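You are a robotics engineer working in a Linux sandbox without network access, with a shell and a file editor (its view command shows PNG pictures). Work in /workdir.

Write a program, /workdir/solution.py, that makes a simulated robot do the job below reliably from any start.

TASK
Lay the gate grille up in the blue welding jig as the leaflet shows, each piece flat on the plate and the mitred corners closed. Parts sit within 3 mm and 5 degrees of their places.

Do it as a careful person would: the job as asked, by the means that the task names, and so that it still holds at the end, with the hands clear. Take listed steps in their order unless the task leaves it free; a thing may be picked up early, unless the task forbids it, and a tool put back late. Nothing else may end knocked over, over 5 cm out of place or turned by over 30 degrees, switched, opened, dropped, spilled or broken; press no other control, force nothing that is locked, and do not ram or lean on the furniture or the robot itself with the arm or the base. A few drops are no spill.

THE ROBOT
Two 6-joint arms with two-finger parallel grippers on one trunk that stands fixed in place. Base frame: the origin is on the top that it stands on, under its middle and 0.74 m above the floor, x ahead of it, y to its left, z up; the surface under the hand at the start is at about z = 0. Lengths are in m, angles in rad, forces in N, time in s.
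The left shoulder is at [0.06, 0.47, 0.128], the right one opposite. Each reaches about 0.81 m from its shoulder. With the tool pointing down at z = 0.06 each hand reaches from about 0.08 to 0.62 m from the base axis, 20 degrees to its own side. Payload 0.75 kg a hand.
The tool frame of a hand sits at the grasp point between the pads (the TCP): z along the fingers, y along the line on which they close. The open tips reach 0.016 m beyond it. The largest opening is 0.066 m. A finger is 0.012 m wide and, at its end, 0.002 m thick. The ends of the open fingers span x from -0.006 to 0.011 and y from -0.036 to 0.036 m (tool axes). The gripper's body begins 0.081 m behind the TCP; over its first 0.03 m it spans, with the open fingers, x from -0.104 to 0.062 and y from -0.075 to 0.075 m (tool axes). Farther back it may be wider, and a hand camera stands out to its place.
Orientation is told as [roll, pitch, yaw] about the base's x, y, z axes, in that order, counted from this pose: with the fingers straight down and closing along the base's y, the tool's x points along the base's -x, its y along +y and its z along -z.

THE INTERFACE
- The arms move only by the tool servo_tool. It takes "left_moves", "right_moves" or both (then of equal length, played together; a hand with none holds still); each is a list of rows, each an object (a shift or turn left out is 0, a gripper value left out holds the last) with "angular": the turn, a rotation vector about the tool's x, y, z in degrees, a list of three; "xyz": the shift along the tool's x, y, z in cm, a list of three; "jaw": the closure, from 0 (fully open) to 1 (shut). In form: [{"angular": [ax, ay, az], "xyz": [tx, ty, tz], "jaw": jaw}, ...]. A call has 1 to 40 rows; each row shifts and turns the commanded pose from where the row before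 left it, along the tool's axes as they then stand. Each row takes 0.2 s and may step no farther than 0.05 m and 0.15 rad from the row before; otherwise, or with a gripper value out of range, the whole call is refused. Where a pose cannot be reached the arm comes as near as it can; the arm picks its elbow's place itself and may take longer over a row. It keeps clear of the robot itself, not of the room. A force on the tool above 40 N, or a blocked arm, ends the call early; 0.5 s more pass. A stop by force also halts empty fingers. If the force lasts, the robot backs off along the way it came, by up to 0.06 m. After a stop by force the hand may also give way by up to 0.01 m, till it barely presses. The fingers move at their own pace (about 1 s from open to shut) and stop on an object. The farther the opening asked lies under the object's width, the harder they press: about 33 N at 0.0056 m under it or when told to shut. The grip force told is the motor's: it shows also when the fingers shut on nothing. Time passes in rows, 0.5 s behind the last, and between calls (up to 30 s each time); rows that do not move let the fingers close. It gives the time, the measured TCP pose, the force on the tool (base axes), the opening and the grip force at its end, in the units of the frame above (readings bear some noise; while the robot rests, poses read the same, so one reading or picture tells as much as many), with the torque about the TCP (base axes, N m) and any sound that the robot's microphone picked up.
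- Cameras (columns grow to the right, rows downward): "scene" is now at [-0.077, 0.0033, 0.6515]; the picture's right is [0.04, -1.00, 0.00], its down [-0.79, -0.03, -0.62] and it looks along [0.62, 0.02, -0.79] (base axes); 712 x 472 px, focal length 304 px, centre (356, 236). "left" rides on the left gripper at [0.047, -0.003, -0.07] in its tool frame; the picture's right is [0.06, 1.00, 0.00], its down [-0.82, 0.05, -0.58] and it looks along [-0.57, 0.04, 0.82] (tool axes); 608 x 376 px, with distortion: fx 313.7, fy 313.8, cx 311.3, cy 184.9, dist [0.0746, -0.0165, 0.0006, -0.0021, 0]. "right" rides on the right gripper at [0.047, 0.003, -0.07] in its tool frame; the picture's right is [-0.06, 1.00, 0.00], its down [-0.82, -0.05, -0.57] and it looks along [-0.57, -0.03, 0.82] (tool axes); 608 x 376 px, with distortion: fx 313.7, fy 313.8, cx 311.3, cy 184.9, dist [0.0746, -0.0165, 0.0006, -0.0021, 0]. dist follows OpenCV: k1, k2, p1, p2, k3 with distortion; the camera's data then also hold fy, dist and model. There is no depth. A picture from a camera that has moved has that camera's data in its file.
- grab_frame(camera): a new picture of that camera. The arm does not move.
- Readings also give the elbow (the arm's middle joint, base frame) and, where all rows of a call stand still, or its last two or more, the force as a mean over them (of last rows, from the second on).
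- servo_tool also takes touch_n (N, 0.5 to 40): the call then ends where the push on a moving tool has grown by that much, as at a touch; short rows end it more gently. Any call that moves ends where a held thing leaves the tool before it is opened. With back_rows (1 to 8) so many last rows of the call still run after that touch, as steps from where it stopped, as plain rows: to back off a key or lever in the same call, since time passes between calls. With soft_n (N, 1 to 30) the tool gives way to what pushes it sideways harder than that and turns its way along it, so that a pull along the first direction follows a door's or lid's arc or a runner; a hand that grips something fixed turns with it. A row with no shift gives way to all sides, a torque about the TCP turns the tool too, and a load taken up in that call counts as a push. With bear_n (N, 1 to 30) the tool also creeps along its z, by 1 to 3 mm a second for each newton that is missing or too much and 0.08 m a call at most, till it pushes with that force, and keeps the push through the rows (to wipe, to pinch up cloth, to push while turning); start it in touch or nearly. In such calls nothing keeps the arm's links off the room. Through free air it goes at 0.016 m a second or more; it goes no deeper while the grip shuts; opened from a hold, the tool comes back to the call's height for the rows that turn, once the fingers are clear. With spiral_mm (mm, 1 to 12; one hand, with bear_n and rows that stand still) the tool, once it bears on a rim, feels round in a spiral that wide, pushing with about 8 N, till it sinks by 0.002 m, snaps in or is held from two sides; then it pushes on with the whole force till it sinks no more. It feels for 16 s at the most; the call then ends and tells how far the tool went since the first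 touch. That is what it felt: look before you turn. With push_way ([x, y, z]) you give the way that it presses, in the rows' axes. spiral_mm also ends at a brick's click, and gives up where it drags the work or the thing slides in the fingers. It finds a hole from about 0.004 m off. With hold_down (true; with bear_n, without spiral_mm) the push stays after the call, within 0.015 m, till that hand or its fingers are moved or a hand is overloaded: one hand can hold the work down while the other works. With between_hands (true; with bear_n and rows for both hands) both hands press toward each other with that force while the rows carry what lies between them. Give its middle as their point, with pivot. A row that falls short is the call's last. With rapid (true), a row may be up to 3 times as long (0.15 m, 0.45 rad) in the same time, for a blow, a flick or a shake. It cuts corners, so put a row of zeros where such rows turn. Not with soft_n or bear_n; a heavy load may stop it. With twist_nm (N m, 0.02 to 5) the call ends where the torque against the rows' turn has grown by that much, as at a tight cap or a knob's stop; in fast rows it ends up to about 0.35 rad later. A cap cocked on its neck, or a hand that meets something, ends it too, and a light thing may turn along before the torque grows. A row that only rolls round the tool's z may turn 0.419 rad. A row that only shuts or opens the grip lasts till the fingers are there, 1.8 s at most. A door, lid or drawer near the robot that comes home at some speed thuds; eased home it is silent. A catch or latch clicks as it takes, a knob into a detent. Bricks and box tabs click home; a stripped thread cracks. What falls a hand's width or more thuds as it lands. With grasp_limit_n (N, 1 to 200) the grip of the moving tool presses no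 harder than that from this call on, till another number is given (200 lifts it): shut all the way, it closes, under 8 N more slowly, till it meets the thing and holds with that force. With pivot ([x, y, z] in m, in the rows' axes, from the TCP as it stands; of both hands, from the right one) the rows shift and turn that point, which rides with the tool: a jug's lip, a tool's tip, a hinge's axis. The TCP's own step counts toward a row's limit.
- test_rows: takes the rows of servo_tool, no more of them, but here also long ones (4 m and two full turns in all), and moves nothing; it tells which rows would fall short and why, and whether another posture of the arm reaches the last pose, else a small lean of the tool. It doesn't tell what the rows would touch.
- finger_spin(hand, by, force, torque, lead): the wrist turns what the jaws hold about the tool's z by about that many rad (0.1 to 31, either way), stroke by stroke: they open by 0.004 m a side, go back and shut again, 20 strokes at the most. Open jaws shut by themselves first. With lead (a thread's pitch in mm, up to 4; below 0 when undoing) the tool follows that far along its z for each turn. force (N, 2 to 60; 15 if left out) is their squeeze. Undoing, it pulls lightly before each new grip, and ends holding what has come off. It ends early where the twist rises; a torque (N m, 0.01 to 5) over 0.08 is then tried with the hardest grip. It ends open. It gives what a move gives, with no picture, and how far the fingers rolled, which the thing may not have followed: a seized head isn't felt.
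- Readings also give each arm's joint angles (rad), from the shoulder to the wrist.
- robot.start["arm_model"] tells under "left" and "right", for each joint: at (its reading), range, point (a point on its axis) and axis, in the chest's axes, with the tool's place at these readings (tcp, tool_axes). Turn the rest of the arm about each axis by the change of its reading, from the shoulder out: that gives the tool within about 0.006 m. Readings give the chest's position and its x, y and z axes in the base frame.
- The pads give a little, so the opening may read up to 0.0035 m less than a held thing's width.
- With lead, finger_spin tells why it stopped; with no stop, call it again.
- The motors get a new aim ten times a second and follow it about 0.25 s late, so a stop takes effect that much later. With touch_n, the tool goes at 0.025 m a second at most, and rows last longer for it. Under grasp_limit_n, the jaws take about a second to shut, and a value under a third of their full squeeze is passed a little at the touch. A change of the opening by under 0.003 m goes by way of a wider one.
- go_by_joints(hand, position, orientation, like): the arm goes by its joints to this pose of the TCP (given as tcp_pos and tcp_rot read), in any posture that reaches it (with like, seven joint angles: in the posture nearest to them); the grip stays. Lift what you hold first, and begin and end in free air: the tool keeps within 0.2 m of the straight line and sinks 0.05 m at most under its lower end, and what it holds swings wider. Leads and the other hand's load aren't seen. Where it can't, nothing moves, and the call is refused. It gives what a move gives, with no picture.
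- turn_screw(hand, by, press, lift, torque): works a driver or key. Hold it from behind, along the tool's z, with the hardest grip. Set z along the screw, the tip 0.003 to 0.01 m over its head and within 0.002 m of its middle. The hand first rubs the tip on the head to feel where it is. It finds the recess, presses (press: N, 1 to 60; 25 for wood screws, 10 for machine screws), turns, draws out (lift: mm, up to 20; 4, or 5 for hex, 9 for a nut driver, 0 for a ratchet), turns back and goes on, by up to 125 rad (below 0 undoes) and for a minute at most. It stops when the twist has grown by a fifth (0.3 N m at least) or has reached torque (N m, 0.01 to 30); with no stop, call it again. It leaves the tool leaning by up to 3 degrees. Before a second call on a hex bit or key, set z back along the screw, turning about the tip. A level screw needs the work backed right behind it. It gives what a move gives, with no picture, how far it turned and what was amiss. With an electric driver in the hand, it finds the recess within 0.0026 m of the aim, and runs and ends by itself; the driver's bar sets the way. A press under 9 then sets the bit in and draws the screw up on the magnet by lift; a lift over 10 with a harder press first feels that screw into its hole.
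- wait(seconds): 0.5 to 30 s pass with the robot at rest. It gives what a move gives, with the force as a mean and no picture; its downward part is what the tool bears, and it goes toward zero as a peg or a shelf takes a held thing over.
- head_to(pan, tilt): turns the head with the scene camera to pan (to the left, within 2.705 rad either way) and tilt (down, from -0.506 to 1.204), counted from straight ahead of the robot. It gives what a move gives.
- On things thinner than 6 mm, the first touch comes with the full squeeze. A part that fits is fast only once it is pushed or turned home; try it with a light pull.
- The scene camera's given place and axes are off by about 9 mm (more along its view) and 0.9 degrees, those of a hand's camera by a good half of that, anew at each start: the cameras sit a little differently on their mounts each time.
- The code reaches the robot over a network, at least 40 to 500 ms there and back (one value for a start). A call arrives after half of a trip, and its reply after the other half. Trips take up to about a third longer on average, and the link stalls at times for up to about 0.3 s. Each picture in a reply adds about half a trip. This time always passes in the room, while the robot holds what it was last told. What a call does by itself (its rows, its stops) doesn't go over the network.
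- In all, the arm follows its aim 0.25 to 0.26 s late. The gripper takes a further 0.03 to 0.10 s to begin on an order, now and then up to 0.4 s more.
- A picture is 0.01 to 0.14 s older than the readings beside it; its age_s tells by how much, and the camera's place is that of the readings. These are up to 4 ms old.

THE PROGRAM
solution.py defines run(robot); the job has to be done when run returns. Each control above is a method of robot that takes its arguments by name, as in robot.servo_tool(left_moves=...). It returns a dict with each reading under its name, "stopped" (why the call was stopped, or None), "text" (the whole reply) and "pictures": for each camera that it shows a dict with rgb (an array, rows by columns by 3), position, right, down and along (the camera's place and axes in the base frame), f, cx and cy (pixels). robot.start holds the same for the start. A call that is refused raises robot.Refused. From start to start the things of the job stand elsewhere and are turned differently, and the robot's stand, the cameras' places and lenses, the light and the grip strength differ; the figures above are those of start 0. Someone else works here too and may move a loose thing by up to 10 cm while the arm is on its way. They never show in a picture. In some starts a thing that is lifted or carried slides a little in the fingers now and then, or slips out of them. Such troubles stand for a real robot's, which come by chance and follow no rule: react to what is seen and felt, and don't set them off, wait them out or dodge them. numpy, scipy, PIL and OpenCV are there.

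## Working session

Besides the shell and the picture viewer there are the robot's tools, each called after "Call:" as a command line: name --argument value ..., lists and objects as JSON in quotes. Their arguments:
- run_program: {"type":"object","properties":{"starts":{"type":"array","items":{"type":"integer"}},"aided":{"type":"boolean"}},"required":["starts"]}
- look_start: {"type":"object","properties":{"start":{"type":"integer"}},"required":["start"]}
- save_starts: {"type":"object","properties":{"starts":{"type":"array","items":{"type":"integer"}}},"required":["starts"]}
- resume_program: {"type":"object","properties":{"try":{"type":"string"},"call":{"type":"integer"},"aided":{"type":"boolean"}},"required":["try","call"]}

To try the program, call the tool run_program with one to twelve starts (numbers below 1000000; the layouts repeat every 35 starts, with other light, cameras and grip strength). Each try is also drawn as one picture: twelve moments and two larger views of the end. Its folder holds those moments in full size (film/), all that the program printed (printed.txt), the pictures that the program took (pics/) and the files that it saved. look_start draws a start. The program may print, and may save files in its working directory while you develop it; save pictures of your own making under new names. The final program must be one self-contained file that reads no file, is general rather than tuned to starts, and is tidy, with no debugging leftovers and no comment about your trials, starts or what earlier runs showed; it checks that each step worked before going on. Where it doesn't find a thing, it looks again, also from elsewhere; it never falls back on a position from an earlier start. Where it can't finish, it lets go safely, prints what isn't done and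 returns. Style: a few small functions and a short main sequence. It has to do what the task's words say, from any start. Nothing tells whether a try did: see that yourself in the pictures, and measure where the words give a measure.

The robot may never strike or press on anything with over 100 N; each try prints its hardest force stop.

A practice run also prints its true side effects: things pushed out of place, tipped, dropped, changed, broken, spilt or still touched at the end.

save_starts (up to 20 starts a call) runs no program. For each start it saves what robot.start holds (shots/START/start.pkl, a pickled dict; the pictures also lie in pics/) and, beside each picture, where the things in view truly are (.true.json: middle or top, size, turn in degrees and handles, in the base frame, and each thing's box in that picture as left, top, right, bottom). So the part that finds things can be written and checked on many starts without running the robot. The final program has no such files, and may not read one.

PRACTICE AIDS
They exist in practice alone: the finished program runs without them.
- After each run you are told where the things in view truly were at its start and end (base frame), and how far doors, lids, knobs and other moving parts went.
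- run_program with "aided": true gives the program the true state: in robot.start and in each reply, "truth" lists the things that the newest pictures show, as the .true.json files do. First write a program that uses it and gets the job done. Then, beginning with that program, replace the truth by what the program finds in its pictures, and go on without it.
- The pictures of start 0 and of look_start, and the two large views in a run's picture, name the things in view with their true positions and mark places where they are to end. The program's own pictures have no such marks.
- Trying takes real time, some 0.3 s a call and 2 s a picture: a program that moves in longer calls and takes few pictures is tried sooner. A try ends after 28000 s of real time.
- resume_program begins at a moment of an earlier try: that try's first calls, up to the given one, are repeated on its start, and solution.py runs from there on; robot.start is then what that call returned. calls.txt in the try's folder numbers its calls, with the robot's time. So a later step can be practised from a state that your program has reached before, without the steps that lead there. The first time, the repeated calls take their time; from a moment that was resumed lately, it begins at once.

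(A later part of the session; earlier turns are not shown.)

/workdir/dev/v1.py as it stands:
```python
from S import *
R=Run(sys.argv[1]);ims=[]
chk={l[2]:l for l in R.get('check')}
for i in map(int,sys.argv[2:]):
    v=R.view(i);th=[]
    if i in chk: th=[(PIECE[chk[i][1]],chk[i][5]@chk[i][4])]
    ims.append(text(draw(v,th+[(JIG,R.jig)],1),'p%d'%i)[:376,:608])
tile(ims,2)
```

```bash
cd /workdir; grep -E 'PLAN|review|TROUBLE|!!|glance' runs/015_start168/notes.txt | cut -c1-210
```

```text
 449.3 c160 p48 review ring place None 0.59 0.55 jig [-436.1   85.    10.2] y-87.0 t0.0 true-est [-3.3  1.  -0.2] tilt 0
 449.3 c161 p48 PLAN ring right [ 190.1 -318.8   10.2] y45.0 t0.0 -> [266.3  41.6  22. ] y57.0 t0.0 grasp [ 0.  0. -3.  0. -0.  0.] lean 0.0 cpu0.1
 513.5 c199 p55 review ring place 2 0.70 0.71 jig [-72.3  27.5  21.1] y-30.0 t0.0 true-est [0.8 0.2 0.9] tilt 0
 513.5 c199 p55 glance
 525.8 c205 p57 review ring place None 0.70 0.71 jig [-279.9 -202.6    9.5] y-87.0 t0.0 true-est [-1.7 -0.8  0.5] tilt 0
 525.8 c205 p57 PLAN ring right [ 485.4 -177.8    9.5] y150.0 t0.0 -> [321.4  38.7  22. ] y-168.0 t0.0 grasp [ 0.  0. -3.  0. -0.  0.] lean 0.0 cpu0.1
 581.6 c234 p62 review ring place 3 0.73 0.74 jig [-72.  -27.8  21.4] y105.0 t0.0 true-est [-0.1 -0.3  0.6] tilt 0
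 581.6 c234 p62 glance r75
 594.4 c240 p64 review ring place None 0.69 0.69 jig [-289.7  100.    10.3] y-87.0 t0.0 true-est [-1.   1.1 -0.3] tilt 0
 594.4 c240 p64 PLAN ring left [ 182.8 -171.9   10.3] y-75.0 t0.0 -> [273.8 185.8  22. ] y-78.0 t0.0 grasp [  0.   0.  -3.   0. -23.   0.] lean 0.0 cpu0.1
 663.1 c270 p69 review ring place 0 0.74 0.75 jig [72.6 27.9 21.1] y-165.0 t0.0 true-est [ 1.  -0.2  0.9] tilt 0
 663.1 c270 p69 glance r66 r68
 686.4 c277 p71 review ring place None 0.61 0.61 jig [-254.8   21.7   24.7] y-87.0 t0.0 true-est [-1.   0.3  0.3] tilt 0
 686.4 c277 p71 PLAN ring left [ 262.7 -141.1   24.7] y-75.0 t0.0 -> [328.9 182.9  22. ] y-18.0 t0.0 grasp [  0.   0.  -3.   0. -23.   0.] lean 0.0 cpu0.1
 751.2 c307 p76 review ring place 1 0.77 0.77 jig [ 72.5 -27.2  21.8] y-105.0 t0.0 true-est [ 0.4 -0.9  0.2] tilt 0
 751.2 c307 p76 glance r68 r77
 779.5 c315 p78 review diamond place None 0.72 0.72 jig [-437.1  -43.7   19.6] y-88.5 t29.3 true-est [-2.8 -0.1 -1.8] tilt 30
 779.5 c315 p78 PLAN diamond right [ 318.6 -326.6   19.6] y-1.4 t29.3 -> [270.  113.7  22. ] y-138.0 t0.0 grasp [ 0.  0. -3.  0. 11.  0.] lean 0.0 cpu0.1
 855.2 c354 p83 review diamond place 0 0.75 0.75 jig [-0.1 28.  22.1] y134.8 t0.0 true-est [-0.4 -0.5 -0.1] tilt 0
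 855.2 c354 p83 glance r63 r63
 900.0 c370 p88 review diamond place None 0.70 0.70 jig [-199.5  -29.5   24.2] y-66.1 t0.0 true-est [0.2 0.7 0.8] tilt 0
 900.0 c370 p88 PLAN diamond left [316.8 -88.5  24.2] y-69.1 t0.0 -> [325.2 110.8  22. ] y-48.0 t0.0 grasp [  0.   0.  -3.   0. -11.   0.] lean 0.0 cpu0.1
 970.7 c407 p93 review diamond place 1 0.81 0.80 jig [ -0.7 -27.7  21.8] y-134.9 t0.0 true-est [-0.5 -0.4  0.2] tilt 0
 970.7 c407 p93 glance d77 r60 r71
1001.8 c415 p95 review bar place None 0.71 0.71 jig [-363.5   65.7   18.8] y-64.4 t11.7 true-est [-0.1  0.7  0.2] tilt 12
1001.8 c435 p95 PLAN bar right [ 213.2 -247.4   18.8] y22.6 t11.7 -> [295.7  76.3  20. ] y177.0 t0.0 grasp [ 0.  0.  3.  0. 11.  0.] lean 0.0 cpu1.7
1076.1 c469 p100 review bar place None 0.69 0.69 jig [-36.9  -3.5  19.9] y89.5 t0.0 true-est [-0.4 -1.1  0.1] tilt 0
1076.1 c469 p100 glance d71 r65 r65 r62 r62 d70
1076.1 c469 p100 PLAN bar left [299.2  75.2  19.9] y-3.5 t0.0 -> [299.2  75.2  19.9] y-3.5 t0.0 grasp [  0.   0.  -2.   0. -11.   0.] lean 0.0 cpu2.5
1107.9 c478 p101 TROUBLE the fingers do not get down beside the bar
1123.8 c488 p103 review bar place None 0.76 0.76 jig [-36.4  -3.2  19.7] y-90.5 t0.0 true-est [0.7 0.5 0.3] tilt 0
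1123.8 c488 p103 PLAN bar left [298.9  75.8  19.7] y-3.4 t0.0 -> [298.9  75.8  19.7] y-3.4 t0.0 grasp [  0.   0.  -1.   0. -11.   0.] lean 0.0 cpu2.6
1141.0 c497 p104 TROUBLE the fingers do not get down beside the bar
1157.2 c507 p106 review bar place None 0.75 0.76 jig [-36.3  -3.3  19.6] y-90.5 t0.0 true-est [0.6 0.4 0.4] tilt 0
1157.2 c507 p106 PLAN bar left [299.   75.8  19.6] y-3.5 t0.0 -> [299.   75.8  19.6] y-3.5 t0.0 grasp [  0.   0.  -1.   0. -11.   0.] lean 0.0 cpu1.7
1202.4 c536 p109 review bar place 1 0.75 0.76 jig [-35.2  -2.   19. ] y-89.9 t0.0 true-est [-1.2  0.2  1. ] tilt 0
1202.4 c536 p109 glance d69 r71 r72 r69 d71
1228.5 c544 p111 review bar place None 0.62 0.61 jig [-215.8 -138.3   21.8] y2.7 t0.0 true-est [-0.3  0.8  1.2] tilt 0
1228.5 c569 p111 PLAN bar right [ 424.5 -110.4   21.8] y89.7 t0.0 -> [160. -70.   8.] y87.0 t0.0 grasp [ 0.  0. -2.  0. -0.  0.] lean 0.0 cpu1.3
1285.0 c597 p116 review bar place None 0.61 0.61 jig [-191.7  126.9    7.9] y-0.5 t0.0 true-est [-0.3  1.2  0.1] tilt 0
1285.0 c597 p116 glance d69 r59 r58 b27 d53
1285.0 c598 p116 !! test_rows None ['left hand would fall short: row 21, 22, 23 (row 21: the arm would meet the other arm; short by 0.011 m and 0.0 rad; no clear posture reaches the last ']
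1285.0 c599 p116 !! test_rows None ['left hand would fall short: row 22, 23 (row 22: the arm would meet the other arm; short by 0.048 m and 0.0 rad; no clear posture reaches the last pose']
1285.0 c600 p116 !! test_rows None ['left hand would fall short: row 22, 23 (row 22: the arm would meet the other arm; short by 0.03 m and 0.0 rad; another posture of the arm reaches the ']
1285.0 c601 p116 !! test_rows None ['left hand would fall short: row 22, 23, 24 (row 22: the arm would meet the other arm; short by 0.03 m and 0.0 rad; no clear posture reaches the last p']
1285.0 c602 p116 !! test_rows None ['left hand would fall short: row 23, 24 (row 23: the arm would meet the other arm; short by 0.047 m and 0.0 rad; no clear posture reaches the last pose']
1285.0 c603 p116 !! test_rows None ['left hand would fall short: row 22, 23 (row 22: the arm would meet the other arm; short by 0.012 m and 0.0 rad; another posture of the arm reaches the']
1285.0 c604 p116 !! test_rows None ['left hand would fall short: row 21, 22, 23 (row 21: the arm would meet the other arm; short by 0.011 m and 0.0 rad; no clear posture reaches the last ']
1285.0 c605 p116 !! test_rows None ['left hand would fall short: row 22, 23 (row 22: the arm would meet the other arm; short by 0.032 m and 0.0 rad; no clear posture reaches the last pose']
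1285.0 c606 p116 !! test_rows None ['left hand would fall short: row 22, 23 (row 22: the arm would meet the other arm; short by 0.03 m and 0.0 rad; another posture of the arm reaches the ']
1285.0 c607 p116 !! test_rows None ['left hand would fall short: row 21, 22, 23 (row 21: the arm would meet the other arm; short by 0.013 m and 0.0 rad; no clear posture reaches the last ']
1285.0 c608 p116 !! test_rows None ['left hand would fall short: row 22, 23, 24 (row 22: the arm would meet the other arm; short by 0.013 m and 0.0 rad; no clear posture reaches the last ']
1285.0 c611 p116 !! test_rows None ['left hand would fall short: row 22, 23 (row 22: the arm would meet the other arm; short by 0.048 m and 0.0 rad; no clear posture reaches the last pose']
1285.0 c612 p116 !! test_rows None ['left hand would fall short: row 25, 26 (row 25: the arm would meet the other arm; short by 0.021 m and 0.0 rad; another posture of the arm reaches the']
1285.0 c613 p116 !! test_rows None ['left hand would fall short: row 23 (row 23: the arm would meet the other arm; short by 0.01 m and 0.0 rad; another posture of the arm reaches the last']
1285.0 c615 p116 !! test_rows None ['left hand would fall short: row 25 (row 25: the arm would meet the other arm; short by 0.003 m and 0.0 rad; another posture of the arm reaches the las']
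1285.0 c616 p116 !! test_rows None ['left hand would fall short: row 22, 23, 24 (row 22: the arm would meet the other arm; short by 0.03 m and 0.0 rad; no clear posture reaches the last p']
1285.0 c617 p116 !! test_rows None ['left hand would fall short: row 23, 24 (row 23: the arm would meet the other arm; short by 0.048 m and 0.0 rad; no clear posture reaches the last pose']
1285.0 c618 p116 !! test_rows None ['left hand would fall short: row 22, 23 (row 22: the arm would meet the other arm; short by 0.014 m and 0.0 rad; another posture of the arm reaches the']
1285.0 c622 p116 !! test_rows None ['left hand would fall short: row 25, 26 (row 25: the arm would meet the other arm; short by 0.021 m and 0.0 rad; another posture of the arm reaches the']
1285.0 c625 p116 !! test_rows None ['left hand would fall short: row 23, 24 (row 23: the arm would meet the other arm; short by 0.029 m and 0.0 rad; another posture of the arm reaches the']
1285.0 c628 p116 !! test_rows None ['left hand would fall short: row 21, 22, 23 (row 21: the arm would meet the other arm; short by 0.011 m and 0.0 rad; no clear posture reaches the last ']
1285.0 c630 p116 !! test_rows None ['left hand would fall short: row 23 (row 23: the arm would meet the other arm; short by 0.011 m and 0.0 rad; another posture of the arm reaches the las']
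1285.0 c632 p116 !! test_rows None ['left hand would fall short: row 22, 23 (row 22: the arm would meet the other arm; short by 0.032 m and 0.0 rad; no clear posture reaches the last pose']
1285.0 c633 p116 !! test_rows None ['left hand would fall short: row 25 (row 25: the arm would meet the other arm; short by 0.004 m and 0.0 rad; another posture of the arm reaches the las']
1285.0 c634 p116 !! test_rows None ['left hand would fall short: row 22, 23 (row 22: the arm would meet the other arm; short by 0.031 m and 0.0 rad; another posture of the arm reaches the']
1285.0 c637 p116 !! test_rows None ['left hand would fall short: row 21, 22, 23 (row 21: the arm would meet the other arm; short by 0.009 m and 0.0 rad; no clear posture reaches the last ']
1285.0 c638 p116 !! test_rows None ['left hand would fall short: row 26 (row 26: the arm would meet the other arm; short by 0.018 m and 0.0 rad; another posture of the arm reaches the las']
1285.0 c639 p116 !! test_rows None ['left hand would fall short: row 22, 23 (row 22: the arm would meet the other arm; short by 0.046 m and 0.0 rad; no clear posture reaches the last pose']
1285.0 c640 p116 !! test_rows None ['left hand would fall short: row 21, 22, 23 (row 21: the arm would meet the other arm; short by 0.014 m and 0.0 rad; no clear posture reaches the last ']
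1285.0 c641 p116 !! test_rows None ['left hand would fall short: row 22, 23, 24 (row 22: the arm would meet the other arm; short by 0.014 m and 0.0 rad; no clear posture reaches the last ']
1285.0 c643 p116 !! test_rows None ['left hand would fall short: row 23, 24 (row 23: the arm would meet the other arm; short by 0.042 m and 0.0 rad; no clear posture reaches the last pose']
1285.0 c646 p116 !! test_rows None ['left hand would fall short: row 21, 22, 23 (row 21: the arm would meet the other arm; short by 0.003 m and 0.0 rad; no clear posture reaches the last ']
1285.0 c647 p116 !! test_rows None ['left hand would fall short: row 22, 23 (row 22: the arm would meet the other arm; short by 0.027 m and 0.0 rad; another posture of the arm reaches the']
1285.0 c649 p116 !! test_rows None ['left hand would fall short: row 23, 24 (row 23: the arm would meet the other arm; short by 0.044 m and 0.0 rad; another posture of the arm reaches the']
1285.0 c650 p116 !! test_rows None ['left hand would fall short: row 21, 22 (row 21: the arm would meet the other arm; short by 0.043 m and 0.0 rad; no clear posture reaches the last pose']
1285.0 c651 p116 !! test_rows None ['left hand would fall short: row 22 (row 22: the arm would meet the other arm; short by 0.009 m and 0.0 rad; another posture of the arm reaches the las']
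1285.0 c653 p116 !! test_rows None ['left hand would fall short: row 21, 22 (row 21: the arm would meet the other arm; short by 0.043 m and 0.0 rad; no clear posture reaches the last pose']
1285.0 c654 p116 !! test_rows None ['left hand would fall short: row 21, 22, 23 (row 21: the arm would meet the other arm; short by 0.009 m and 0.0 rad; no clear posture reaches the last ']
1285.0 c656 p116 !! test_rows None ['left hand would fall short: row 22, 23, 24 (row 22: the arm would meet the other arm; short by 0.004 m and 0.0 rad; no clear posture reaches the last ']
1285.0 c657 p116 !! test_rows None ['left hand would fall short: row 22, 23 (row 22: the arm would meet the other arm; short by 0.029 m and 0.0 rad; another posture of the arm reaches the']
1285.0 c659 p116 !! test_rows None ['left hand would fall short: row 21, 22, 23 (row 21: the arm would meet the other arm; short by 0.011 m and 0.0 rad; no clear posture reaches the last ']
1285.0 c660 p116 !! test_rows None ['left hand would fall short: row 21, 22, 23 (row 21: the arm would meet the other arm; short by 0.004 m and 0.0 rad; no clear posture reaches the last ']
1285.0 c661 p116 !! test_rows None ['left hand would fall short: row 22, 23 (row 22: the arm would meet the other arm; short by 0.027 m and 0.0 rad; another posture of the arm reaches the']
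1285.0 c663 p116 !! test_rows None ['left hand would fall short: row 25, 26 (row 25: the arm would meet the other arm; short by 0.02 m and 0.0 rad; another posture of the arm reaches the ']
1285.0 c666 p116 !! test_rows None ['left hand would fall short: row 21, 22, 23 (row 21: the arm would meet the other arm; short by 0.011 m and 0.0 rad; no clear posture reaches the last ']
1285.0 c667 p116 !! test_rows None ['left hand would fall short: row 22, 23, 24 (row 22: the arm would meet the other arm; short by 0.007 m and 0.0 rad; no clear posture reaches the last ']
1285.0 c668 p116 !! test_rows None ['left hand would fall short: row 23, 24 (row 23: the arm would meet the other arm; short by 0.03 m and 0.0 rad; another posture of the arm reaches the ']
1285.0 c670 p116 !! test_rows None ['left hand would fall short: row 22, 23 (row 22: the arm would meet the other arm; short by 0.046 m and 0.0 rad; no clear posture reaches the last pose']
1285.0 c671 p116 !! test_rows None ['left hand would fall short: row 23, 24 (row 23: the arm would meet the other arm; short by 0.042 m and 0.0 rad; no clear posture reaches the last pose']
1285.0 c673 p116 !! test_rows None ['left hand would fall short: row 23 (row 23: the arm would meet the other arm; short by 0.006 m and 0.0 rad; another posture of the arm reaches the las']
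1285.0 c676 p116 !! test_rows None ['left hand would fall short: row 23, 24 (row 23: the arm would meet the other arm; short by 0.057 m and 0.0 rad; no clear posture reaches the last pose']
1285.0 c678 p116 !! test_rows None ['left hand would fall short: row 23, 24 (row 23: the arm would meet the other arm; short by 0.043 m and 0.0 rad; no clear posture reaches the last pose']
1285.0 c679 p116 !! test_rows None ['left hand would fall short: row 22, 23 (row 22: the arm would meet the other arm; short by 0.026 m and 0.0 rad; another posture of the arm reaches the']
1285.0 c680 p116 !! test_rows None ['left hand would fall short: row 22, 23 (row 22: the arm would meet the other arm; short by 0.032 m and 0.0 rad; another posture of the arm reaches the']
1285.0 c682 p116 !! test_rows None ['left hand would fall short: row 22 (row 22: the arm would meet the other arm; short by 0.011 m and 0.0 rad; another posture of the arm reaches the las']
1285.0 c684 p116 !! test_rows None ['left hand would fall short: row 21, 22, 23 (row 21: the arm would meet the other arm; short by 0.008 m and 0.0 rad; no clear posture reaches the last ']
1285.0 c685 p116 PLAN bar right [160.9 -72.6   7.9] y86.5 t0.0 -> [140. -10.   8.] y87.0 t0.0 grasp [ 0.  0. -2.  0. -0.  0.] lean 0.0 cpu4.0
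< truncated lines 99-637 >
...arm would meet the other arm; short by 0.063 m and 0.0 rad; no clear posture reaches the last ']
1574.8 c1464 p126 !! test_rows None ['left hand would fall short: row 32, 33, 34, 35, 36, 37, 38 (row 32: the arm would meet the other arm; short by 0.011 m and 0.035 rad; no clear posture']
1574.8 c1465 p126 !! test_rows None ['left hand would fall short: row 19, 20, 21, 22, 23, 24 (row 19: the arm would meet the other arm; short by 0.024 m and 0.0 rad; no clear posture reach']
1574.8 c1467 p126 !! test_rows None ['left hand would fall short: row 18, 19, 20, 21, 22, 23, 24 (row 18: the arm would meet the other arm; short by 0.03 m and 0.035 rad; no clear posture ']
1574.8 c1468 p126 !! test_rows None ['left hand would fall short: row 16, 17, 18, 19, 20 (row 16: the arm would meet the other arm; short by 0.031 m and 0.157 rad; no clear posture reaches']
1574.8 c1470 p126 !! test_rows None ['left hand would fall short: row 18, 19, 20, 21 (row 18: the arm would meet the other arm; short by 0.024 m and 0.0 rad; no clear posture reaches the l']
1574.8 c1471 p126 !! test_rows None ['left hand would fall short: row 20, 21 (row 20: the arm would meet the other arm; short by 0.062 m and 0.0 rad; no clear posture reaches the last pose']
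1574.8 c1472 p126 !! test_rows None ['left hand would fall short: row 18, 19, 20, 21, 22, 23 (row 18: the arm would meet the other arm; short by 0.003 m and 0.0 rad; no clear posture reach']
1574.8 c1473 p126 !! test_rows None ['left hand would fall short: row 17, 18, 19, 20, 21, 22, 23 (row 17: the arm would meet the other arm; short by 0.019 m and 0.052 rad; no clear posture']
1574.8 c1474 p126 !! test_rows None ['left hand would fall short: row 19, 20, 21, 22, 23, 24 (row 19: the arm would meet the other arm; short by 0.02 m and 0.0 rad; no clear posture reache']
1574.8 c1475 p126 !! test_rows None ['left hand would fall short: row 19, 20, 21, 22, 23, 24 (row 19: the arm would meet the other arm; short by 0.024 m and 0.0 rad; no clear posture reach']
1574.8 c1478 p126 !! test_rows None ['left hand would fall short: row 31, 32, 33, 34, 35, 36, 37, 38 (row 31: the arm would meet the other arm; short by 0.018 m and 0.07 rad; no clear post']
1574.8 c1479 p126 !! test_rows None ['left hand would fall short: row 19, 20, 21, 22 (row 19: the arm would meet the other arm; short by 0.05 m and 0.0 rad; no clear posture reaches the la']
1574.8 c1480 p126 !! test_rows None ['left hand would fall short: row 16, 17, 18, 19, 20 (row 16: the arm would meet the other arm; short by 0.021 m and 0.087 rad; no clear posture reaches']
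1574.8 c1482 p126 !! test_rows None ['left hand would fall short: row 17, 18, 19, 20 (row 17: the arm would meet the other arm; short by 0.043 m and 0.122 rad; no clear posture reaches the']
1574.8 c1483 p126 !! test_rows None ['left hand would fall short: row 16, 17, 18, 19, 20, 21, 22, 23, 24 (row 16: the arm would meet the other arm; short by 0.037 m and 0.175 rad; no clear']
1574.8 c1484 p126 !! test_rows None ['left hand would fall short: row 15, 16, 17, 18, 19, 20, 21, 22, 23, 24 (row 15: the arm would meet the other arm; short by 0.005 m and 0.017 rad; no c']
1574.8 c1486 p126 !! test_rows None ['left hand would fall short: row 19, 20 (row 19: the arm would meet the other arm; short by 0.065 m and 0.0 rad; no clear posture reaches the last pose']
1574.8 c1487 p126 !! test_rows None ['left hand would fall short: row 19, 20, 21 (row 19: the arm would meet the other arm; short by 0.032 m and 0.0 rad; no clear posture reaches the last ']
1574.8 c1488 p126 !! test_rows None ['left hand would fall short: row 19, 20, 21 (row 19: the arm would meet the other arm; short by 0.035 m and 0.0 rad; no clear posture reaches the last ']
1574.8 c1489 p126 !! test_rows None ['left hand would fall short: row 19, 20, 21 (row 19: the arm would meet the other arm; short by 0.028 m and 0.0 rad; no clear posture reaches the last ']
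1574.8 c1490 p126 !! test_rows None ['left hand would fall short: row 16, 17, 18, 19, 20, 21, 22, 23, 24 (row 16: the arm would meet the other arm; short by 0.028 m and 0.14 rad; no clear ']
1574.8 c1491 p126 !! test_rows None ['left hand would fall short: row 19, 20, 21 (row 19: the arm would meet the other arm; short by 0.031 m and 0.0 rad; no clear posture reaches the last ']
1574.8 c1493 p126 !! test_rows None ['left hand would fall short: row 17, 18, 19, 20 (row 17: the arm would meet the other arm; short by 0.029 m and 0.087 rad; no clear posture reaches the']
1574.8 c1494 p126 !! test_rows None ['left hand would fall short: row 30, 31, 32, 33, 34, 35, 36, 37, 38 (row 30: the arm would meet the other arm; short by 0.017 m and 0.087 rad; no clear']
1574.8 c1495 p126 !! test_rows None ['left hand would fall short: row 16, 17, 18, 19, 20, 21, 22, 23 (row 16: the arm would meet the other arm; short by 0.007 m and 0.017 rad; no clear pos']
1574.8 c1496 p126 !! test_rows None ['left hand would fall short: row 19, 20 (row 19: the arm would meet the other arm; short by 0.075 m and 0.0 rad; no clear posture reaches the last pose']
1574.8 c1497 p126 !! test_rows None ['left hand would fall short: row 18, 19, 20 (row 18: the arm would meet the other arm; short by 0.037 m and 0.0 rad; no clear posture reaches the last ']
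1574.8 c1498 p126 !! test_rows None ['left hand would fall short: row 18, 19, 20 (row 18: the arm would meet the other arm; short by 0.037 m and 0.0 rad; no clear posture reaches the last ']
1574.8 c1499 p126 !! test_rows None ['left hand would fall short: row 19, 20, 21, 22 (row 19: the arm would meet the other arm; short by 0.049 m and 0.0 rad; no clear posture reaches the l']
1574.8 c1500 p126 !! test_rows None ['left hand would fall short: row 17, 18, 19, 20, 21, 22, 23 (row 17: the arm would meet the other arm; short by 0.028 m and 0.105 rad; no clear posture']
1574.8 c1501 p126 !! test_rows None ['left hand would fall short: row 18, 19, 20 (row 18: the arm would meet the other arm; short by 0.049 m and 0.0 rad; no clear posture reaches the last ']
1574.8 c1502 p126 !! test_rows None ['left hand would fall short: row 19, 20, 21, 22, 23 (row 19: the arm would meet the other arm; short by 0.056 m and 0.0 rad; no clear posture reaches t']
1574.8 c1504 p126 !! test_rows None ['left hand would fall short: row 15, 16, 17, 18, 19, 20 (row 15: the arm would meet the other arm; short by 0.014 m and 0.052 rad; no clear posture rea']
1574.8 c1505 p126 !! test_rows None ['left hand would fall short: row 17, 18, 19, 20, 21, 22, 23 (row 17: the arm would meet the other arm; short by 0.035 m and 0.07 rad; no clear posture ']
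1574.8 c1506 p126 PLAN bar right [100.1 108.5   6.9] y117.3 t0.0 -> [180. 140.   8.] y87.0 t0.0 grasp [-16.   0.  -2.   0. -11.   0.] lean 0.0 cpu14.5
1804.8 c1534 p131 review bar place None 0.65 0.65 jig [ 22.6 119.6   7.8] y-0.6 t0.0 true-est [ 1.2 -0.2  0.2] tilt 0
1804.8 c1534 p131 glance r58 r57
1804.8 c1535 p131 !! test_rows None ['left hand would fall short: row 31, 32, 33, 34, 35, 36, 37 (row 31: the arm would meet the other arm; short by 0.004 m and 0.017 rad; no clear posture']
1804.8 c1536 p131 !! test_rows None ['left hand would fall short: row 31, 32, 33, 34, 35, 36, 37 (row 31: the arm would meet the other arm; short by 0.023 m and 0.087 rad; no clear posture']
1804.8 c1537 p131 !! test_rows None ['left hand would fall short: row 33, 34, 35, 36, 37 (row 33: the arm would meet the other arm; short by 0.035 m and 0.0 rad; no clear posture reaches t']
1804.8 c1538 p131 !! test_rows None ['left hand would fall short: row 17, 18, 19, 20 (row 17: the arm would meet the other arm; short by 0.029 m and 0.07 rad; no clear posture reaches the ']
1804.8 c1539 p131 !! test_rows None ['left hand would fall short: row 16, 17, 18, 19, 20 (row 16: the arm would meet the other arm; short by 0.004 m and 0.017 rad; no clear posture reaches']
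1804.8 c1540 p131 !! test_rows None ['left hand would fall short: row 18, 19, 20 (row 18: the arm would meet the other arm; short by 0.06 m and 0.0 rad; no clear posture reaches the last p']
1804.8 c1541 p131 !! test_rows None ['left hand would fall short: row 31, 32, 33, 34, 35, 36, 37 (row 31: the arm would meet the other arm; short by 0.004 m and 0.017 rad; no clear posture']
1804.8 c1542 p131 !! test_rows None ['left hand would fall short: row 31, 32, 33, 34, 35, 36, 37 (row 31: the arm would meet the other arm; short by 0.025 m and 0.105 rad; no clear posture']
1804.8 c1543 p131 !! test_rows None ['left hand would fall short: row 35, 36, 37 (row 35: the arm would meet the other arm; short by 0.029 m and 0.0 rad; another posture of the arm reaches']
1804.8 c1544 p131 !! test_rows None ['left hand would fall short: row 31, 32, 33, 34, 35, 36, 37 (row 31: the arm would meet the other arm; short by 0.023 m and 0.087 rad; no clear posture']
1804.8 c1544 p131 PLAN bar left [179.3 141.    7.8] y-93.6 t0.0 -> [299.5 148.2  20. ] y-3.0 t0.0 grasp [ 0.  0. -2.  0. -0.  0.] lean 0.0 cpu0.8
1889.7 c1578 p136 review bar place 0 0.75 0.75 jig [35.2  0.4 19.2] y-90.5 t0.0 true-est [-0.4 -0.2  0.8] tilt 0
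1889.7 c1578 p136 glance d69 r70 r62 r70 d65
1901.6 c1584 p138 review long tube place None 0.73 0.74 jig [297.9   3.1  25.5] y3.3 t0.0 true-est [-0.6 -1.5 -0.5] tilt 0
1901.6 c1584 p138 PLAN long tube left [309.9 409.9  25.5] y90.3 t0.0 -> [232.5 115.6  22. ] y87.0 t0.0 grasp [ 16.   0.  -3.  18.   0. 179.] lean 0.0 cpu0.6
1954.0 c1615 p143 review long tube place 0 0.81 0.81 jig [ 0.8 66.6 21.5] y-0.1 t0.0 true-est [-0.3 -0.5  0.5] tilt 0
1954.0 c1615 p143 glance d73 r75 r70 r80 b70 d74
1980.8 c1623 p145 review long tube place None 0.71 0.71 jig [294.5  56.5  25.2] y3.1 t0.0 true-est [-0.1 -1.  -0.2] tilt 0
1980.8 c1643 p145 PLAN long tube left [256.5 409.3  25.2] y90.1 t0.0 -> [362.7 108.8  22. ] y-93.0 t0.0 grasp [16.  0. -3.  0. 11.  0.] lean 0.0 cpu1.3
2066.9 c1679 p150 review long tube place None 0.65 0.66 jig [ -1.5 -65.   22.3] y180.0 t0.0 true-est [ 0.1  0.2 -0.3] tilt 0
2066.9 c1679 p150 glance d68 r68 r74 r70 r68 b21 b62 d62 UNSURE bar
2079.9 c1685 p152 review bar place 1 0.78 0.78 jig [-36.9   0.6  19.6] y-90.9 t0.0 true-est [ 0.6 -0.2  0.4] tilt 0
2090.7 c1691 p154 review long tube place None 0.68 0.68 jig [ -1.5 -65.1  22.3] y180.0 t0.0 true-est [ 0.1  0.1 -0.3] tilt 0
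2090.7 c1691 p154 PLAN long tube left [362.5 107.3  22.3] y-93.0 t0.0 -> [362.5 107.3  22.3] y-93.0 t0.0 grasp [16.  0. -3.  0. 11.  0.] lean 0.0 cpu0.7
2135.1 c1716 p157 review long tube place 1 0.64 0.64 jig [ -0.3 -65.3  22.4] y179.9 t0.0 true-est [ 0.3  0.8 -0.4] tilt 0
2135.1 c1716 p157 glance d65 r68 r73 r70 r67 b73 b63 d64
2159.2 c1723 p159 review short tube place None 0.77 0.77 jig [298.2 130.7   9.3] y-6.7 t0.0 true-est [ 0.7 -1.8  0.7] tilt 0
2159.2 c1724 p159 !! test_rows None ["left hand would fall short: row 25, 26, 27 (row 25: the arm would meet the robot's body; short by 0.011 m and 0.0 rad; no clear posture reaches the la"]
2159.2 c1725 p159 !! test_rows None ["left hand would fall short: row 26, 27 (row 26: the arm would meet the robot's body; short by 0.018 m and 0.0 rad; no clear posture reaches the last p"]
2159.2 c1726 p159 !! test_rows None ["left hand would fall short: row 24, 25, 26 (row 24: the arm would meet the robot's body; short by 0.032 m and 0.0 rad; no clear posture reaches the la"]
2159.2 c1728 p159 !! test_rows None ["left hand would fall short: row 24, 25, 26 (row 24: the arm would meet the robot's body; short by 0.03 m and 0.0 rad; no clear posture reaches the las"]
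2159.2 c1729 p159 !! test_rows None ["left hand would fall short: row 25, 26, 27 (row 25: the arm would meet the robot's body; short by 0.011 m and 0.0 rad; no clear posture reaches the la"]
2159.2 c1731 p159 !! test_rows None ["left hand would fall short: row 26, 27 (row 26: the arm would meet the robot's body; short by 0.013 m and 0.0 rad; no clear posture reaches the last p"]
2159.2 c1733 p159 !! test_rows None ["left hand would fall short: row 33 (row 33: the arm would meet the robot's body; short by 0.042 m and 0.0 rad; no clear posture reaches the last pose "]
2159.2 c1736 p159 !! test_rows None ["left hand would fall short: row 34 (row 34: the arm would meet the robot's body; short by 0.023 m and 0.0 rad; no clear posture reaches the last pose "]
2159.2 c1742 p159 !! test_rows None ["left hand would fall short: row 33 (row 33: the arm would meet the robot's body; short by 0.035 m and 0.0 rad; no clear posture reaches the last pose "]
2159.2 c1745 p159 !! test_rows None ["left hand would fall short: row 25, 26 (row 25: the arm would meet the robot's body; short by 0.05 m and 0.0 rad; no clear posture reaches the last po"]
2159.2 c1747 p159 !! test_rows None ["left hand would fall short: row 34 (row 34: the arm would meet the robot's body; short by 0.034 m and 0.017 rad; no clear posture reaches the last pos"]
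2159.2 c1752 p159 !! test_rows None ["left hand would fall short: row 33 (row 33: the arm would meet the robot's body; short by 0.054 m and 0.0 rad; no clear posture reaches the last pose "]
2159.2 c1756 p159 !! test_rows None ["left hand would fall short: row 33 (row 33: the arm would meet the robot's body; short by 0.038 m and 0.0 rad; no clear posture reaches the last pose "]
2159.2 c1775 p159 PLAN short tube left [182.5 416.8   9.3] y80.3 t0.0 -> [300. 440.  25.] y177.0 t0.0 grasp [-50.   0.  -3. -36.  -0. 176.] lean 0.0 cpu3.6
2159.2 c1776 p159 !! test_rows None ["left hand would fall short: row 25 (row 25: the arm would meet the robot's body; short by 0.014 m and 0.0 rad; no clear posture reaches the last pose "]
2234.6 c1804 p164 review short tube place None 0.74 0.74 jig [328.4  15.6  24. ] y90.5 t0.0 true-est [-2.3 -0.3  1. ] tilt 0
2234.6 c1804 p164 glance d65 r56 r62 l40
2234.6 c1805 p164 PLAN short tube left [299.1 441.   24. ] y177.5 t0.0 -> [291.9   3.1  22. ] y177.0 t0.0 grasp [  0.   0.   1.   0.  -0. 180.] lean 0.0 cpu0.6
2289.6 c1835 p169 review short tube place 1 0.68 0.85 jig [-108.2    1.1   23.2] y90.0 t0.0 true-est [ 1.2  0.  -1.2] tilt 0
2289.6 c1835 p169 glance r77 r72 d70
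2303.6 c1841 p171 review short tube place None 0.71 0.71 jig [ 263.9 -168.7   20. ] y93.3 t7.8 true-est [-0.7  0.7  0.1] tilt 8
2303.6 c1841 p171 PLAN short tube left [479.7 367.1  20. ] y-179.6 t7.8 -> [303.3 221.4  22. ] y-3.0 t0.0 grasp [ 0.  0.  1.  0. 23.  0.] lean 0.0 cpu1.9
2407.9 c1899 p180 review short tube place 0 0.80 0.80 jig [111.1  -1.   21.6] y-89.9 t0.0 true-est [ 0.2 -0.8  0.4] tilt 0
2407.9 c1899 p180 glance d63 r69 r73 r68 b67 b69 l73 d64
2427.2 c1906 p182 review long tube place 0 0.82 0.85 jig [ 2.  67.1 21.1] y0.0 t0.0 true-est [-0.4 -0.9  0.9] tilt 0
2438.2 c1912 p184 review short tube place 1 0.72 0.77 jig [-108.2    1.    23.3] y90.1 t0.0 true-est [ 1.4  0.1 -1.3] tilt 0
2449.5 c1918 p186 review long tube place 1 0.82 0.83 jig [ -0.3 -66.   21.8] y-180.0 t0.0 true-est [0.2 0.1 0.2] tilt 0
```

```bash
cd /workdir; cat > dev/n.sh <<'E'
# usage: n.sh run from to [grep]
grep -v test_rows /workdir/runs/$1/notes.txt | grep -n '' | sed -n "$2,$3p" | grep -E "${4:-.}" | sed -E 's/cpu[0-9.]+//; s/ +/ /g; s/\[ /[/g; s/\. / /g; s/\.\]/]/g; s/^([0-9]+): ?[0-9.]+ c[0-9]+/\1/; s/true-est/te/' | cut -c1-170
E
sh dev/n.sh 015_start140 1 400 'bar|TROUBLE' | head -30; echo; sh dev/n.sh 015_start140 1 400 | grep -n 'PLAN bar' 
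```

```text
20 p30 inspect long tube 0.69 short tube 0.36 bar 0.22 [163.7 234.4 9.6] y-78.4 t0.7
21 p32 inspect long tube 0.70 short tube 0.76 bar 0.22 [494.1 361.7 9.8] y-38.2 t0.8
22 p34 inspect long tube 0.42 short tube 0.47 bar 0.72 [165.7 -234.3 8 ] y103.9 t3.5
23 p36 inspect long tube 0.46 short tube 0.72 bar 0.28 [369.1 353.1 24.9] y91.7 t1.4
24 p38 inspect long tube 0.66 bar 0.20 [300.8 385 24.7] y-83.5 t0.5
25 p40 inspect bar 0.75 [403.7 -284.7 22.9] y74.8 t2.3
135 p87 review bar place None 0.75 0.75 jig [-263.4 172.1 7.6] y14.0 t0.0 te [0.4 -0.2 0.4] tilt 0
136 p87 PLAN bar right [165.2 -234.1 7.6] y104.1 t0.0 -> [336.8 -6.3 20 ] y0.1 t0.0 grasp [0 0 -1 0 -0 0] lean 0.0 
153 p92 review bar place 1 0.74 0.76 jig [-35.5 -2.1 19.9] y-90.2 t0.0 te [-0.1 0.5 0.1] tilt 0
155 p94 review bar place None 0.74 0.74 jig [-315.1 -65.5 22.2] y-15.2 t0.0 te [0.2 -0.4 0.8] tilt 0
156 p94 PLAN bar right [403 -285.3 22.2] y75.0 t0.0 -> [336.7 65.7 20 ] y0.1 t0.0 grasp [0 0 3 0 -11 0] lean 0.0 
178 p100 TROUBLE there is no way to carry the bar
189 p102 review bar place None 0.33 0.44 jig [38.5 -6.5 20.6] y-90.7 t3.3 te [-1.1 -2.1 13.3] tilt 52
190 p102 PLAN bar left [343.2 68.2 20.6] y-0.6 t3.3 -> [336.7 65.7 20 ] y0.1 t0.0 grasp [0 0 3 0 -0 0] lean 0.3 
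191 p103 TROUBLE the bar is not where it was
195 p105 review bar place None 0.32 0.42 jig [38.5 -6.4 20.7] y-90.7 t3.4 te [-0.9 -2.1 13.2] tilt 52
196 p105 PLAN bar left [343.1 68.2 20.7] y-0.6 t3.4 -> [336.7 65.7 20 ] y0.1 t0.0 grasp [0 0 3 0 -0 0] lean 0.3 
197 p106 TROUBLE the bar is not where it was
201 p108 review bar place None 0.33 0.42 jig [38.5 -6.2 21 ] y-90.9 t4.2 te [-0.9 -2.1 12.9] tilt 52
202 p108 PLAN bar left [342.8 68.2 21 ] y-0.7 t4.2 -> [336.7 65.7 20 ] y0.1 t0.0 grasp [0 0 3 0 -0 0] lean 0.3 
203 p109 TROUBLE the bar is not where it was
207 p111 review bar place None 0.34 0.43 jig [38.4 -6.3 20.9] y-90.8 t4.5 te [-0.9 -2.2 12.9] tilt 52
208 p111 PLAN bar left [343 68.1 20.9] y-0.7 t4.5 -> [336.7 65.7 20 ] y0.1 t0.0 grasp [0 0 3 0 -0 0] lean 0.3 
209 p112 TROUBLE the bar is not where it was
213 p114 review bar place None 0.33 0.43 jig [38.5 -6.4 21.1] y-90.8 t4.3 te [-1 -2.2 12.8] tilt 52
214 p114 PLAN bar left [343 68.2 21.1] y-0.7 t4.3 -> [336.7 65.7 20 ] y0.1 t0.0 grasp [0 0 3 0 -0 0] lean 0.3 
215 p115 TROUBLE the bar is not where it was
219 p117 review bar place None 0.34 0.44 jig [38.5 -6.4 21 ] y-90.8 t4.4 te [-1 -2.3 12.8] tilt 52
220 p117 PLAN bar left [343.1 68.2 21 ] y-0.7 t4.4 -> [336.7 65.7 20 ] y0.1 t0.0 grasp [0 0 3 0 -0 0] lean 0.3 
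221 p118 TROUBLE the bar is not where it was

136:136 p87 PLAN bar right [165.2 -234.1 7.6] y104.1 t0.0 -> [336.8 -6.3 20 ] y0.1 t0.0 grasp [0 0 -1 0 -0 0] lean 0.0 
156:156 p94 PLAN bar right [403 -285.3 22.2] y75.0 t0.0 -> [336.7 65.7 20 ] y0.1 t0.0 grasp [0 0 3 0 -11 0] lean 0.0 
190:190 p102 PLAN bar left [343.2 68.2 20.6] y-0.6 t3.3 -> [336.7 65.7 20 ] y0.1 t0.0 grasp [0 0 3 0 -0 0] lean 0.3 
196:196 p105 PLAN bar left [343.1 68.2 20.7] y-0.6 t3.4 -> [336.7 65.7 20 ] y0.1 t0.0 grasp [0 0 3 0 -0 0] lean 0.3 
202:202 p108 PLAN bar left [342.8 68.2 21 ] y-0.7 t4.2 -> [336.7 65.7 20 ] y0.1 t0.0 grasp [0 0 3 0 -0 0] lean 0.3 
208:208 p111 PLAN bar left [343 68.1 20.9] y-0.7 t4.5 -> [336.7 65.7 20 ] y0.1 t0.0 grasp [0 0 3 0 -0 0] lean 0.3 
214:214 p114 PLAN bar left [343 68.2 21.1] y-0.7 t4.3 -> [336.7 65.7 20 ] y0.1 t0.0 grasp [0 0 3 0 -0 0] lean 0.3 
220:220 p117 PLAN bar left [343.1 68.2 21 ] y-0.7 t4.4 -> [336.7 65.7 20 ] y0.1 t0.0 grasp [0 0 3 0 -0 0] lean 0.3 
226:226 p120 PLAN bar left [343.1 68.1 20.9] y-0.5 t4.2 -> [336.7 65.7 20 ] y0.1 t0.0 grasp [0 0 3 0 -0 0] lean 0.3 
232:232 p123 PLAN bar left [343.1 68.2 21 ] y-0.5 t3.8 -> [336.7 65.7 20 ] y0.1 t0.0 grasp [0 0 3 0 -0 0] lean 0.3 
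238:238 p126 PLAN bar left [343 68.2 21.3] y-0.6 t4.4 -> [336.7 65.7 20 ] y0.1 t0.0 grasp [0 0 3 0 -0 0] lean 0.3 
```

```bash
cd /workdir; sh dev/n.sh 015_start140 136 189; cd dev; OMP_NUM_THREADS=1 python3 v1.py 015_start140 97 99 100 102
```

```text
136 p87 PLAN bar right [165.2 -234.1 7.6] y104.1 t0.0 -> [336.8 -6.3 20 ] y0.1 t0.0 grasp [0 0 -1 0 -0 0] lean 0.0 
137 p88 look [-0.4 -0.1 -0 ] 0.82 te [0.8 -0.1 0.4] tilt 0
138 p88 settle z26 n1 [-1.5 -0.1 0.5] F [0 0 2]
139 p88 press z14 n1 [0.8 0.6 0.3] F [0 0 2]
140 p88 settle z7 n1 [-0.4 0.1 0.4] F [0 1 1]
141 p88 hold gap 15.1 [0.2 0 1.4]
142 p89 check 0.77 same te [1.1 -0.5 0.8] tilt 0
143 p90 check 0.62 same te [0.4 0.3 0.3] tilt 1
144 p90 sight 0.49 [-0.3 -0.1 -0.1 -0 -0.1 -0.2]
145 p90 settle z44 n3 [-0.2 -0.8 -0 ] F [3 5 -2]
146 p90 press z35 n1 [-0.3 -0.3 -1.8] F [0 -0 5]
147 p90 press z34 n1 [-0.9 -1.6 -0.7] F [-2 -4 0]
148 p90 press z28 n1 [1.4 -0.6 -1 ] F [2 5 -1]
149 p90 press z22 n1 [1.3 -0.6 -0.5] F [3 5 -0]
150 p90 settle z18 n6 [-1.4 0.8 -1.5] F [-2 -3 -1]
151 p91 sight 0.58 [0.7 -0.2 0.7 0.1 0.1 -0.1]
152 p92 sight 0.65 [0 -0 0.2 -0.1 0.2 -0.1]
153 p92 review bar place 1 0.74 0.76 jig [-35.5 -2.1 19.9] y-90.2 t0.0 te [-0.1 0.5 0.1] tilt 0
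154 p92 glance d65 d60 r59 r71 r58 r59
155 p94 review bar place None 0.74 0.74 jig [-315.1 -65.5 22.2] y-15.2 t0.0 te [0.2 -0.4 0.8] tilt 0
156 p94 PLAN bar right [403 -285.3 22.2] y75.0 t0.0 -> [336.7 65.7 20 ] y0.1 t0.0 grasp [0 0 3 0 -11 0] lean 0.0 
157 p95 look [-0.3 -0.2 -0.1] 0.77 te [0.5 -0.2 0.9] tilt 0
158 p95 settle z44 n1 [0.3 0.8 1.1] F [0 -0 2]
159 p95 press z32 n1 [0 0.1 0.1] F [1 0 2]
160 p95 settle z25 n1 [-0.5 -0.7 -0.7] F [0 0 3]
161 p95 hold gap 15.1 [-0.4 0 0.3]
162 p96 check 0.64 [1 -0 -1.6 0 -1.6 -0.1] te [0.3 -0.6 2.9] tilt 0
163 p97 check 0.61 same te [-0.6 -0.2 1.6] tilt 2
164 p97 sight 0.51 [-0.4 0.2 0.3 -0.1 -0 0 ]
165 p97 settle z50 n1 [0.2 -1 -0.3] F [3 6 -2]
166 p97 press z42 n1 [-0.3 0.7 -0.8] F [-0 1 0]
167 p97 press z40 n1 [0.1 2 -0.9] F [3 5 -1]
168 p97 press z34 n1 BLOCKED [-3.2 3.8 -6.1] F [-3 -6 4]
169 p98 check 0.52 [2.3 0 0.9 0 -4.1 0 ] te [-3.4 0.8 1.5] tilt 7
170 p99 check 0.55 [-2.2 -0 -2.3 0 0.5 0.1] te [-0.9 -0 2.9] tilt 5
171 p99 sight 0.47 [-0.4 -0 0.5 -0.1 -0 0 ]
172 p99 settle z52 n1 [0 0.5 0.2] F [3 6 -2]
173 p99 press z43 n1 [-0.7 0.1 -0.6] F [0 0 0]
174 p99 press z42 n1 [-0.1 0.9 -1.1] F [2 7 -1]
175 p99 press z36 n1 [-4 1.5 -4 ] F [-3 -4 2]
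176 p99 press z30 n1 BLOCKED [-6.4 2 -8.8] F [-2 -5 6]
177 p100 check 0.46 [2.1 0 0.9 -0 -3.3 -0 ] te [-2.9 0.6 2.9] tilt 6
178 p100 TROUBLE there is no way to carry the bar
179 p100 press z62 n1 [0.4 0.2 1.1] F [0 2 0]
180 p100 press z58 n1 [0.6 -0.3 2.8] F [-1 -4 -1]
181 p100 press z54 n1 [-0.3 0.3 -0.7] F [2 4 -1]
182 p100 press z50 n1 [-1 1.6 -1 ] F [3 7 -1]
183 p100 press z46 n1 [-1.1 1.4 -1.3] F [2 7 0]
184 p100 press z42 n1 [-0.7 1.2 -1.6] F [3 6 -1]
185 p100 press z38 n1 [-1.4 3.1 -4.2] F [-1 -0 5]
186 p100 press z34 n1 BLOCKED [-1.8 3.7 -6.9] F [-2 -4 7]
187 p101 sight 0.54 [-0 0.4 0.7 0 -0.1 -0 ]
188 p102 sight 0.62 [-0.1 -0.3 0.4 -0.2 0 -0 ]
189 p102 review bar place None 0.33 0.44 jig [38.5 -6.5 20.6] y-90.7 t3.3 te [-1.1 -2.1 13.3] tilt 52
```

View /workdir/view/a.png

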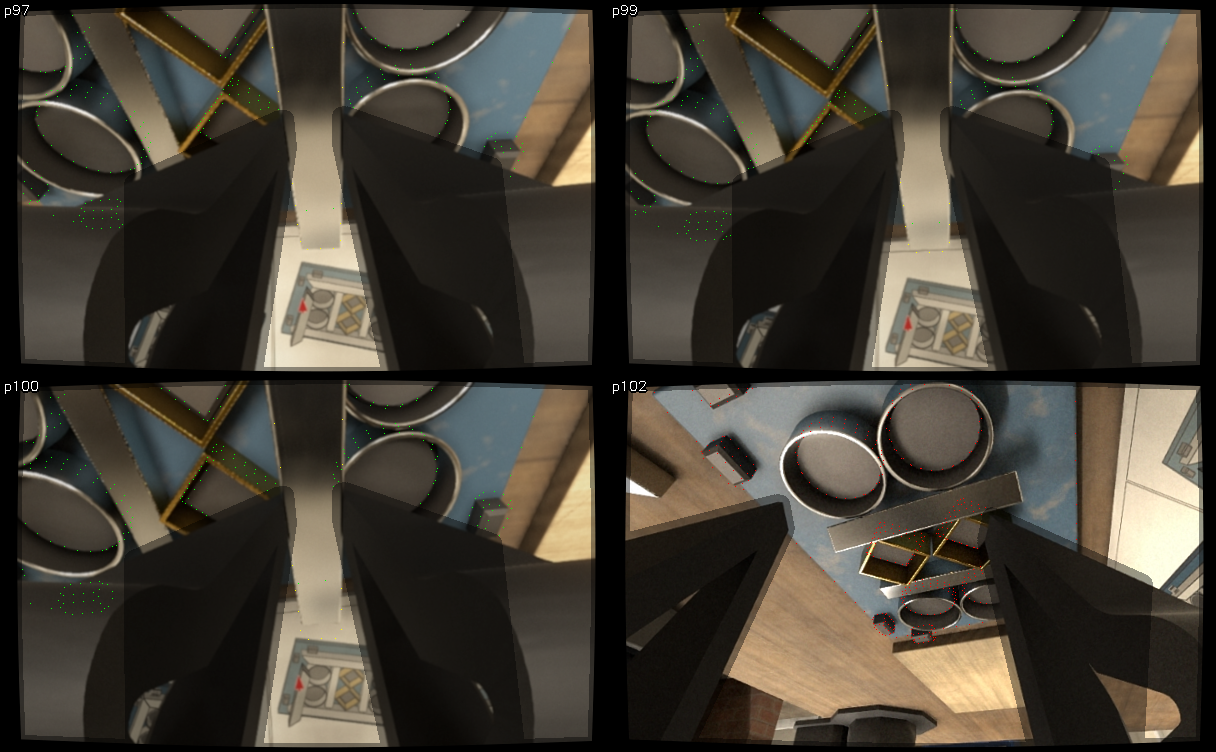

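```bash
cd /workdir; sh dev/n.sh 015_start160 1 400 | sed -n '/PLAN bar/,$p' | head -52
```

```text
152 p98 PLAN bar right [487.6 -356.6 6.8] y-118.2 t0.0 -> [335.3 -17.6 20 ] y0.4 t0.0 grasp [0 0 -2 0 -0 0] lean 0.0 
153 p99 look [0.2 0.2 0.1] 0.66 te [-0.5 0.6 1.1] tilt 0
154 p99 settle z24 n1 [-0.8 1.1 -0.1] F [0 -0 2]
155 p99 press z12 n1 [0.9 0.2 0.7] F [1 0 1]
156 p99 settle z5 n2 [-0.2 -0.8 1.1] F [4 1 0]
157 p99 hold gap 15.1 [0.1 0 1.3]
158 p100 check 0.77 same te [-0.1 0.9 1.2] tilt 0
159 p101 check 0.40 same te [0.4 0.4 1 ] tilt 1
160 p101 sight 0.59 [-0.4 0.1 0.3 -0.1 -0 0 ]
161 p101 settle z43 n2 [-1 0.6 -1.2] F [1 2 -1]
162 p101 press z34 n1 [-0.3 -2 0 ] F [-2 -3 4]
163 p101 press z33 n1 [0.9 1.1 0.5] F [3 8 -2]
164 p101 press z27 n1 [1.2 -0.2 -0 ] F [-3 -4 -1]
165 p101 press z21 n1 [-0.4 -0.7 0.6] F [-3 -3 -1]
166 p101 settle z17 n6 [-1 -0.4 -0.8] F [-2 -3 7]
167 p102 sight 0.65 [-0.2 -0.3 0 0.1 -0.1 -0 ]
168 p103 sight 0.67 [0.1 -0.1 0.5 0.1 0 0.1]
169 p103 review bar place 0 0.77 0.80 jig [34.8 -1.5 19.3] y-90.5 t0.0 te [-0.4 -0.8 0.7] tilt 0
170 p103 glance d74 r71 r77 r79 d77
171 p104 sight 0.62 [1 0.2 -0.2 0.1 0 0.1]
172 p105 sight 0.62 [1 0.2 0.8 -0 -0.1 0 ]
173 p105 review bar place None 0.44 0.48 jig [-126.8 -12.7 5.9] y-89.5 t6.4 te [-9.2 161.5 1 ] tilt 0
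174 p105 PLAN bar right [349 -180.3 5.9] y0.9 t6.4 -> [335.8 -89.6 20 ] y0.4 t0.0 grasp [0 0 3 0 -0 0] lean 0.3 
175 p106 TROUBLE the bar is not where it was
176 p106 look [0.5 -0.6 0.1] 0.23 te [-9.2 161.5 1 ] tilt 0
177 p107 sight 0.63 [0.5 0.5 0.1 0.2 -0.1 0.1]
178 p108 sight 0.63 [0.8 0.5 0 0.1 0 -0 ]
179 p108 review bar place None 0.41 0.42 jig [-127 -13.5 6.2] y-90.0 t9.4 te [-11.1 161.5 -7.5] tilt 0
180 p108 PLAN bar right [349.8 -180.5 6.2] y0.4 t9.4 -> [335.8 -89.6 20 ] y0.4 t0.0 grasp [0 0 3 0 -0 0] lean 0.3 
181 p109 look [-0 -0.5 0.2] 0.37 te [-11.4 162 -7.7] tilt 0
182 p109 settle z26 n4 [0.2 -0.7 -0.5] F [2 2 -1]
183 p109 press z15 n1 [-0.2 -1.2 0.5] F [-1 -2 0]
184 p109 settle z9 n3 [-0.5 0.4 0.1] F [3 2 0]
185 p109 TROUBLE the fingers did not close on the bar
186 p110 sight 0.62 [0.8 0.4 0.1 0.1 -0.1 0.1]
187 p111 sight 0.63 [0.6 0.5 -0.2 0.1 0.1 0.1]
188 p111 review bar place None 0.45 0.41 jig [-127.8 -13.5 6.5] y-91.4 t10.0 te [-15.5 162.7 -11.3] tilt 0
189 p111 PLAN bar right [349.8 -181.3 6.5] y-1.1 t10.0 -> [335.8 -89.6 20 ] y0.4 t0.0 grasp [0 0 3 0 -0 0] lean 0.0 
190 p112 look [-0.1 1.1 0.1] 0.40 te [-14.6 161.7 -11.3] tilt 0
191 p112 settle z28 n1 [-0.2 -0.3 0.4] F [1 -0 1]
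192 p112 press z16 n1 [1.6 -0.2 1.4] F [-0 -0 1]
193 p112 settle z9 n4 [0.1 1.1 -1.5] F [-4 -4 13]
194 p112 TROUBLE the fingers did not close on the bar
195 p113 sight 0.62 [0.4 0.2 0.2 0.1 -0 0.1]
196 p114 sight 0.65 [1 0.6 0.1 0.1 0.1 0 ]
197 p114 review bar place None 0.45 0.44 jig [-127.6 -13.5 6.5] y-91.4 t11.9 te [-15.5 161 -17 ] tilt 0
198 p114 PLAN bar right [349.8 -181.1 6.5] y-1.1 t11.9 -> [335.8 -89.6 20 ] y0.4 t0.0 grasp [0 0 3 0 -0 0] lean 0.0 
199 p115 look [-0.1 1.2 0.1] 0.39 te [-14.5 159.8 -17.1] tilt 0
200 p115 settle z28 n1 [-0.4 -0.4 -0.1] F [0 -2 1]
201 p115 press z16 n1 [0.8 -0.7 0.6] F [0 0 1]
202 p115 settle z9 n1 [-0.2 -0.3 -1.3] F [-1 -2 6]
203 p115 !! servo_tool stopped in row 1 (right hand): the force on the tool passed its limit at 40 N (the readings are from after the stop); the commanded pose is now the
```

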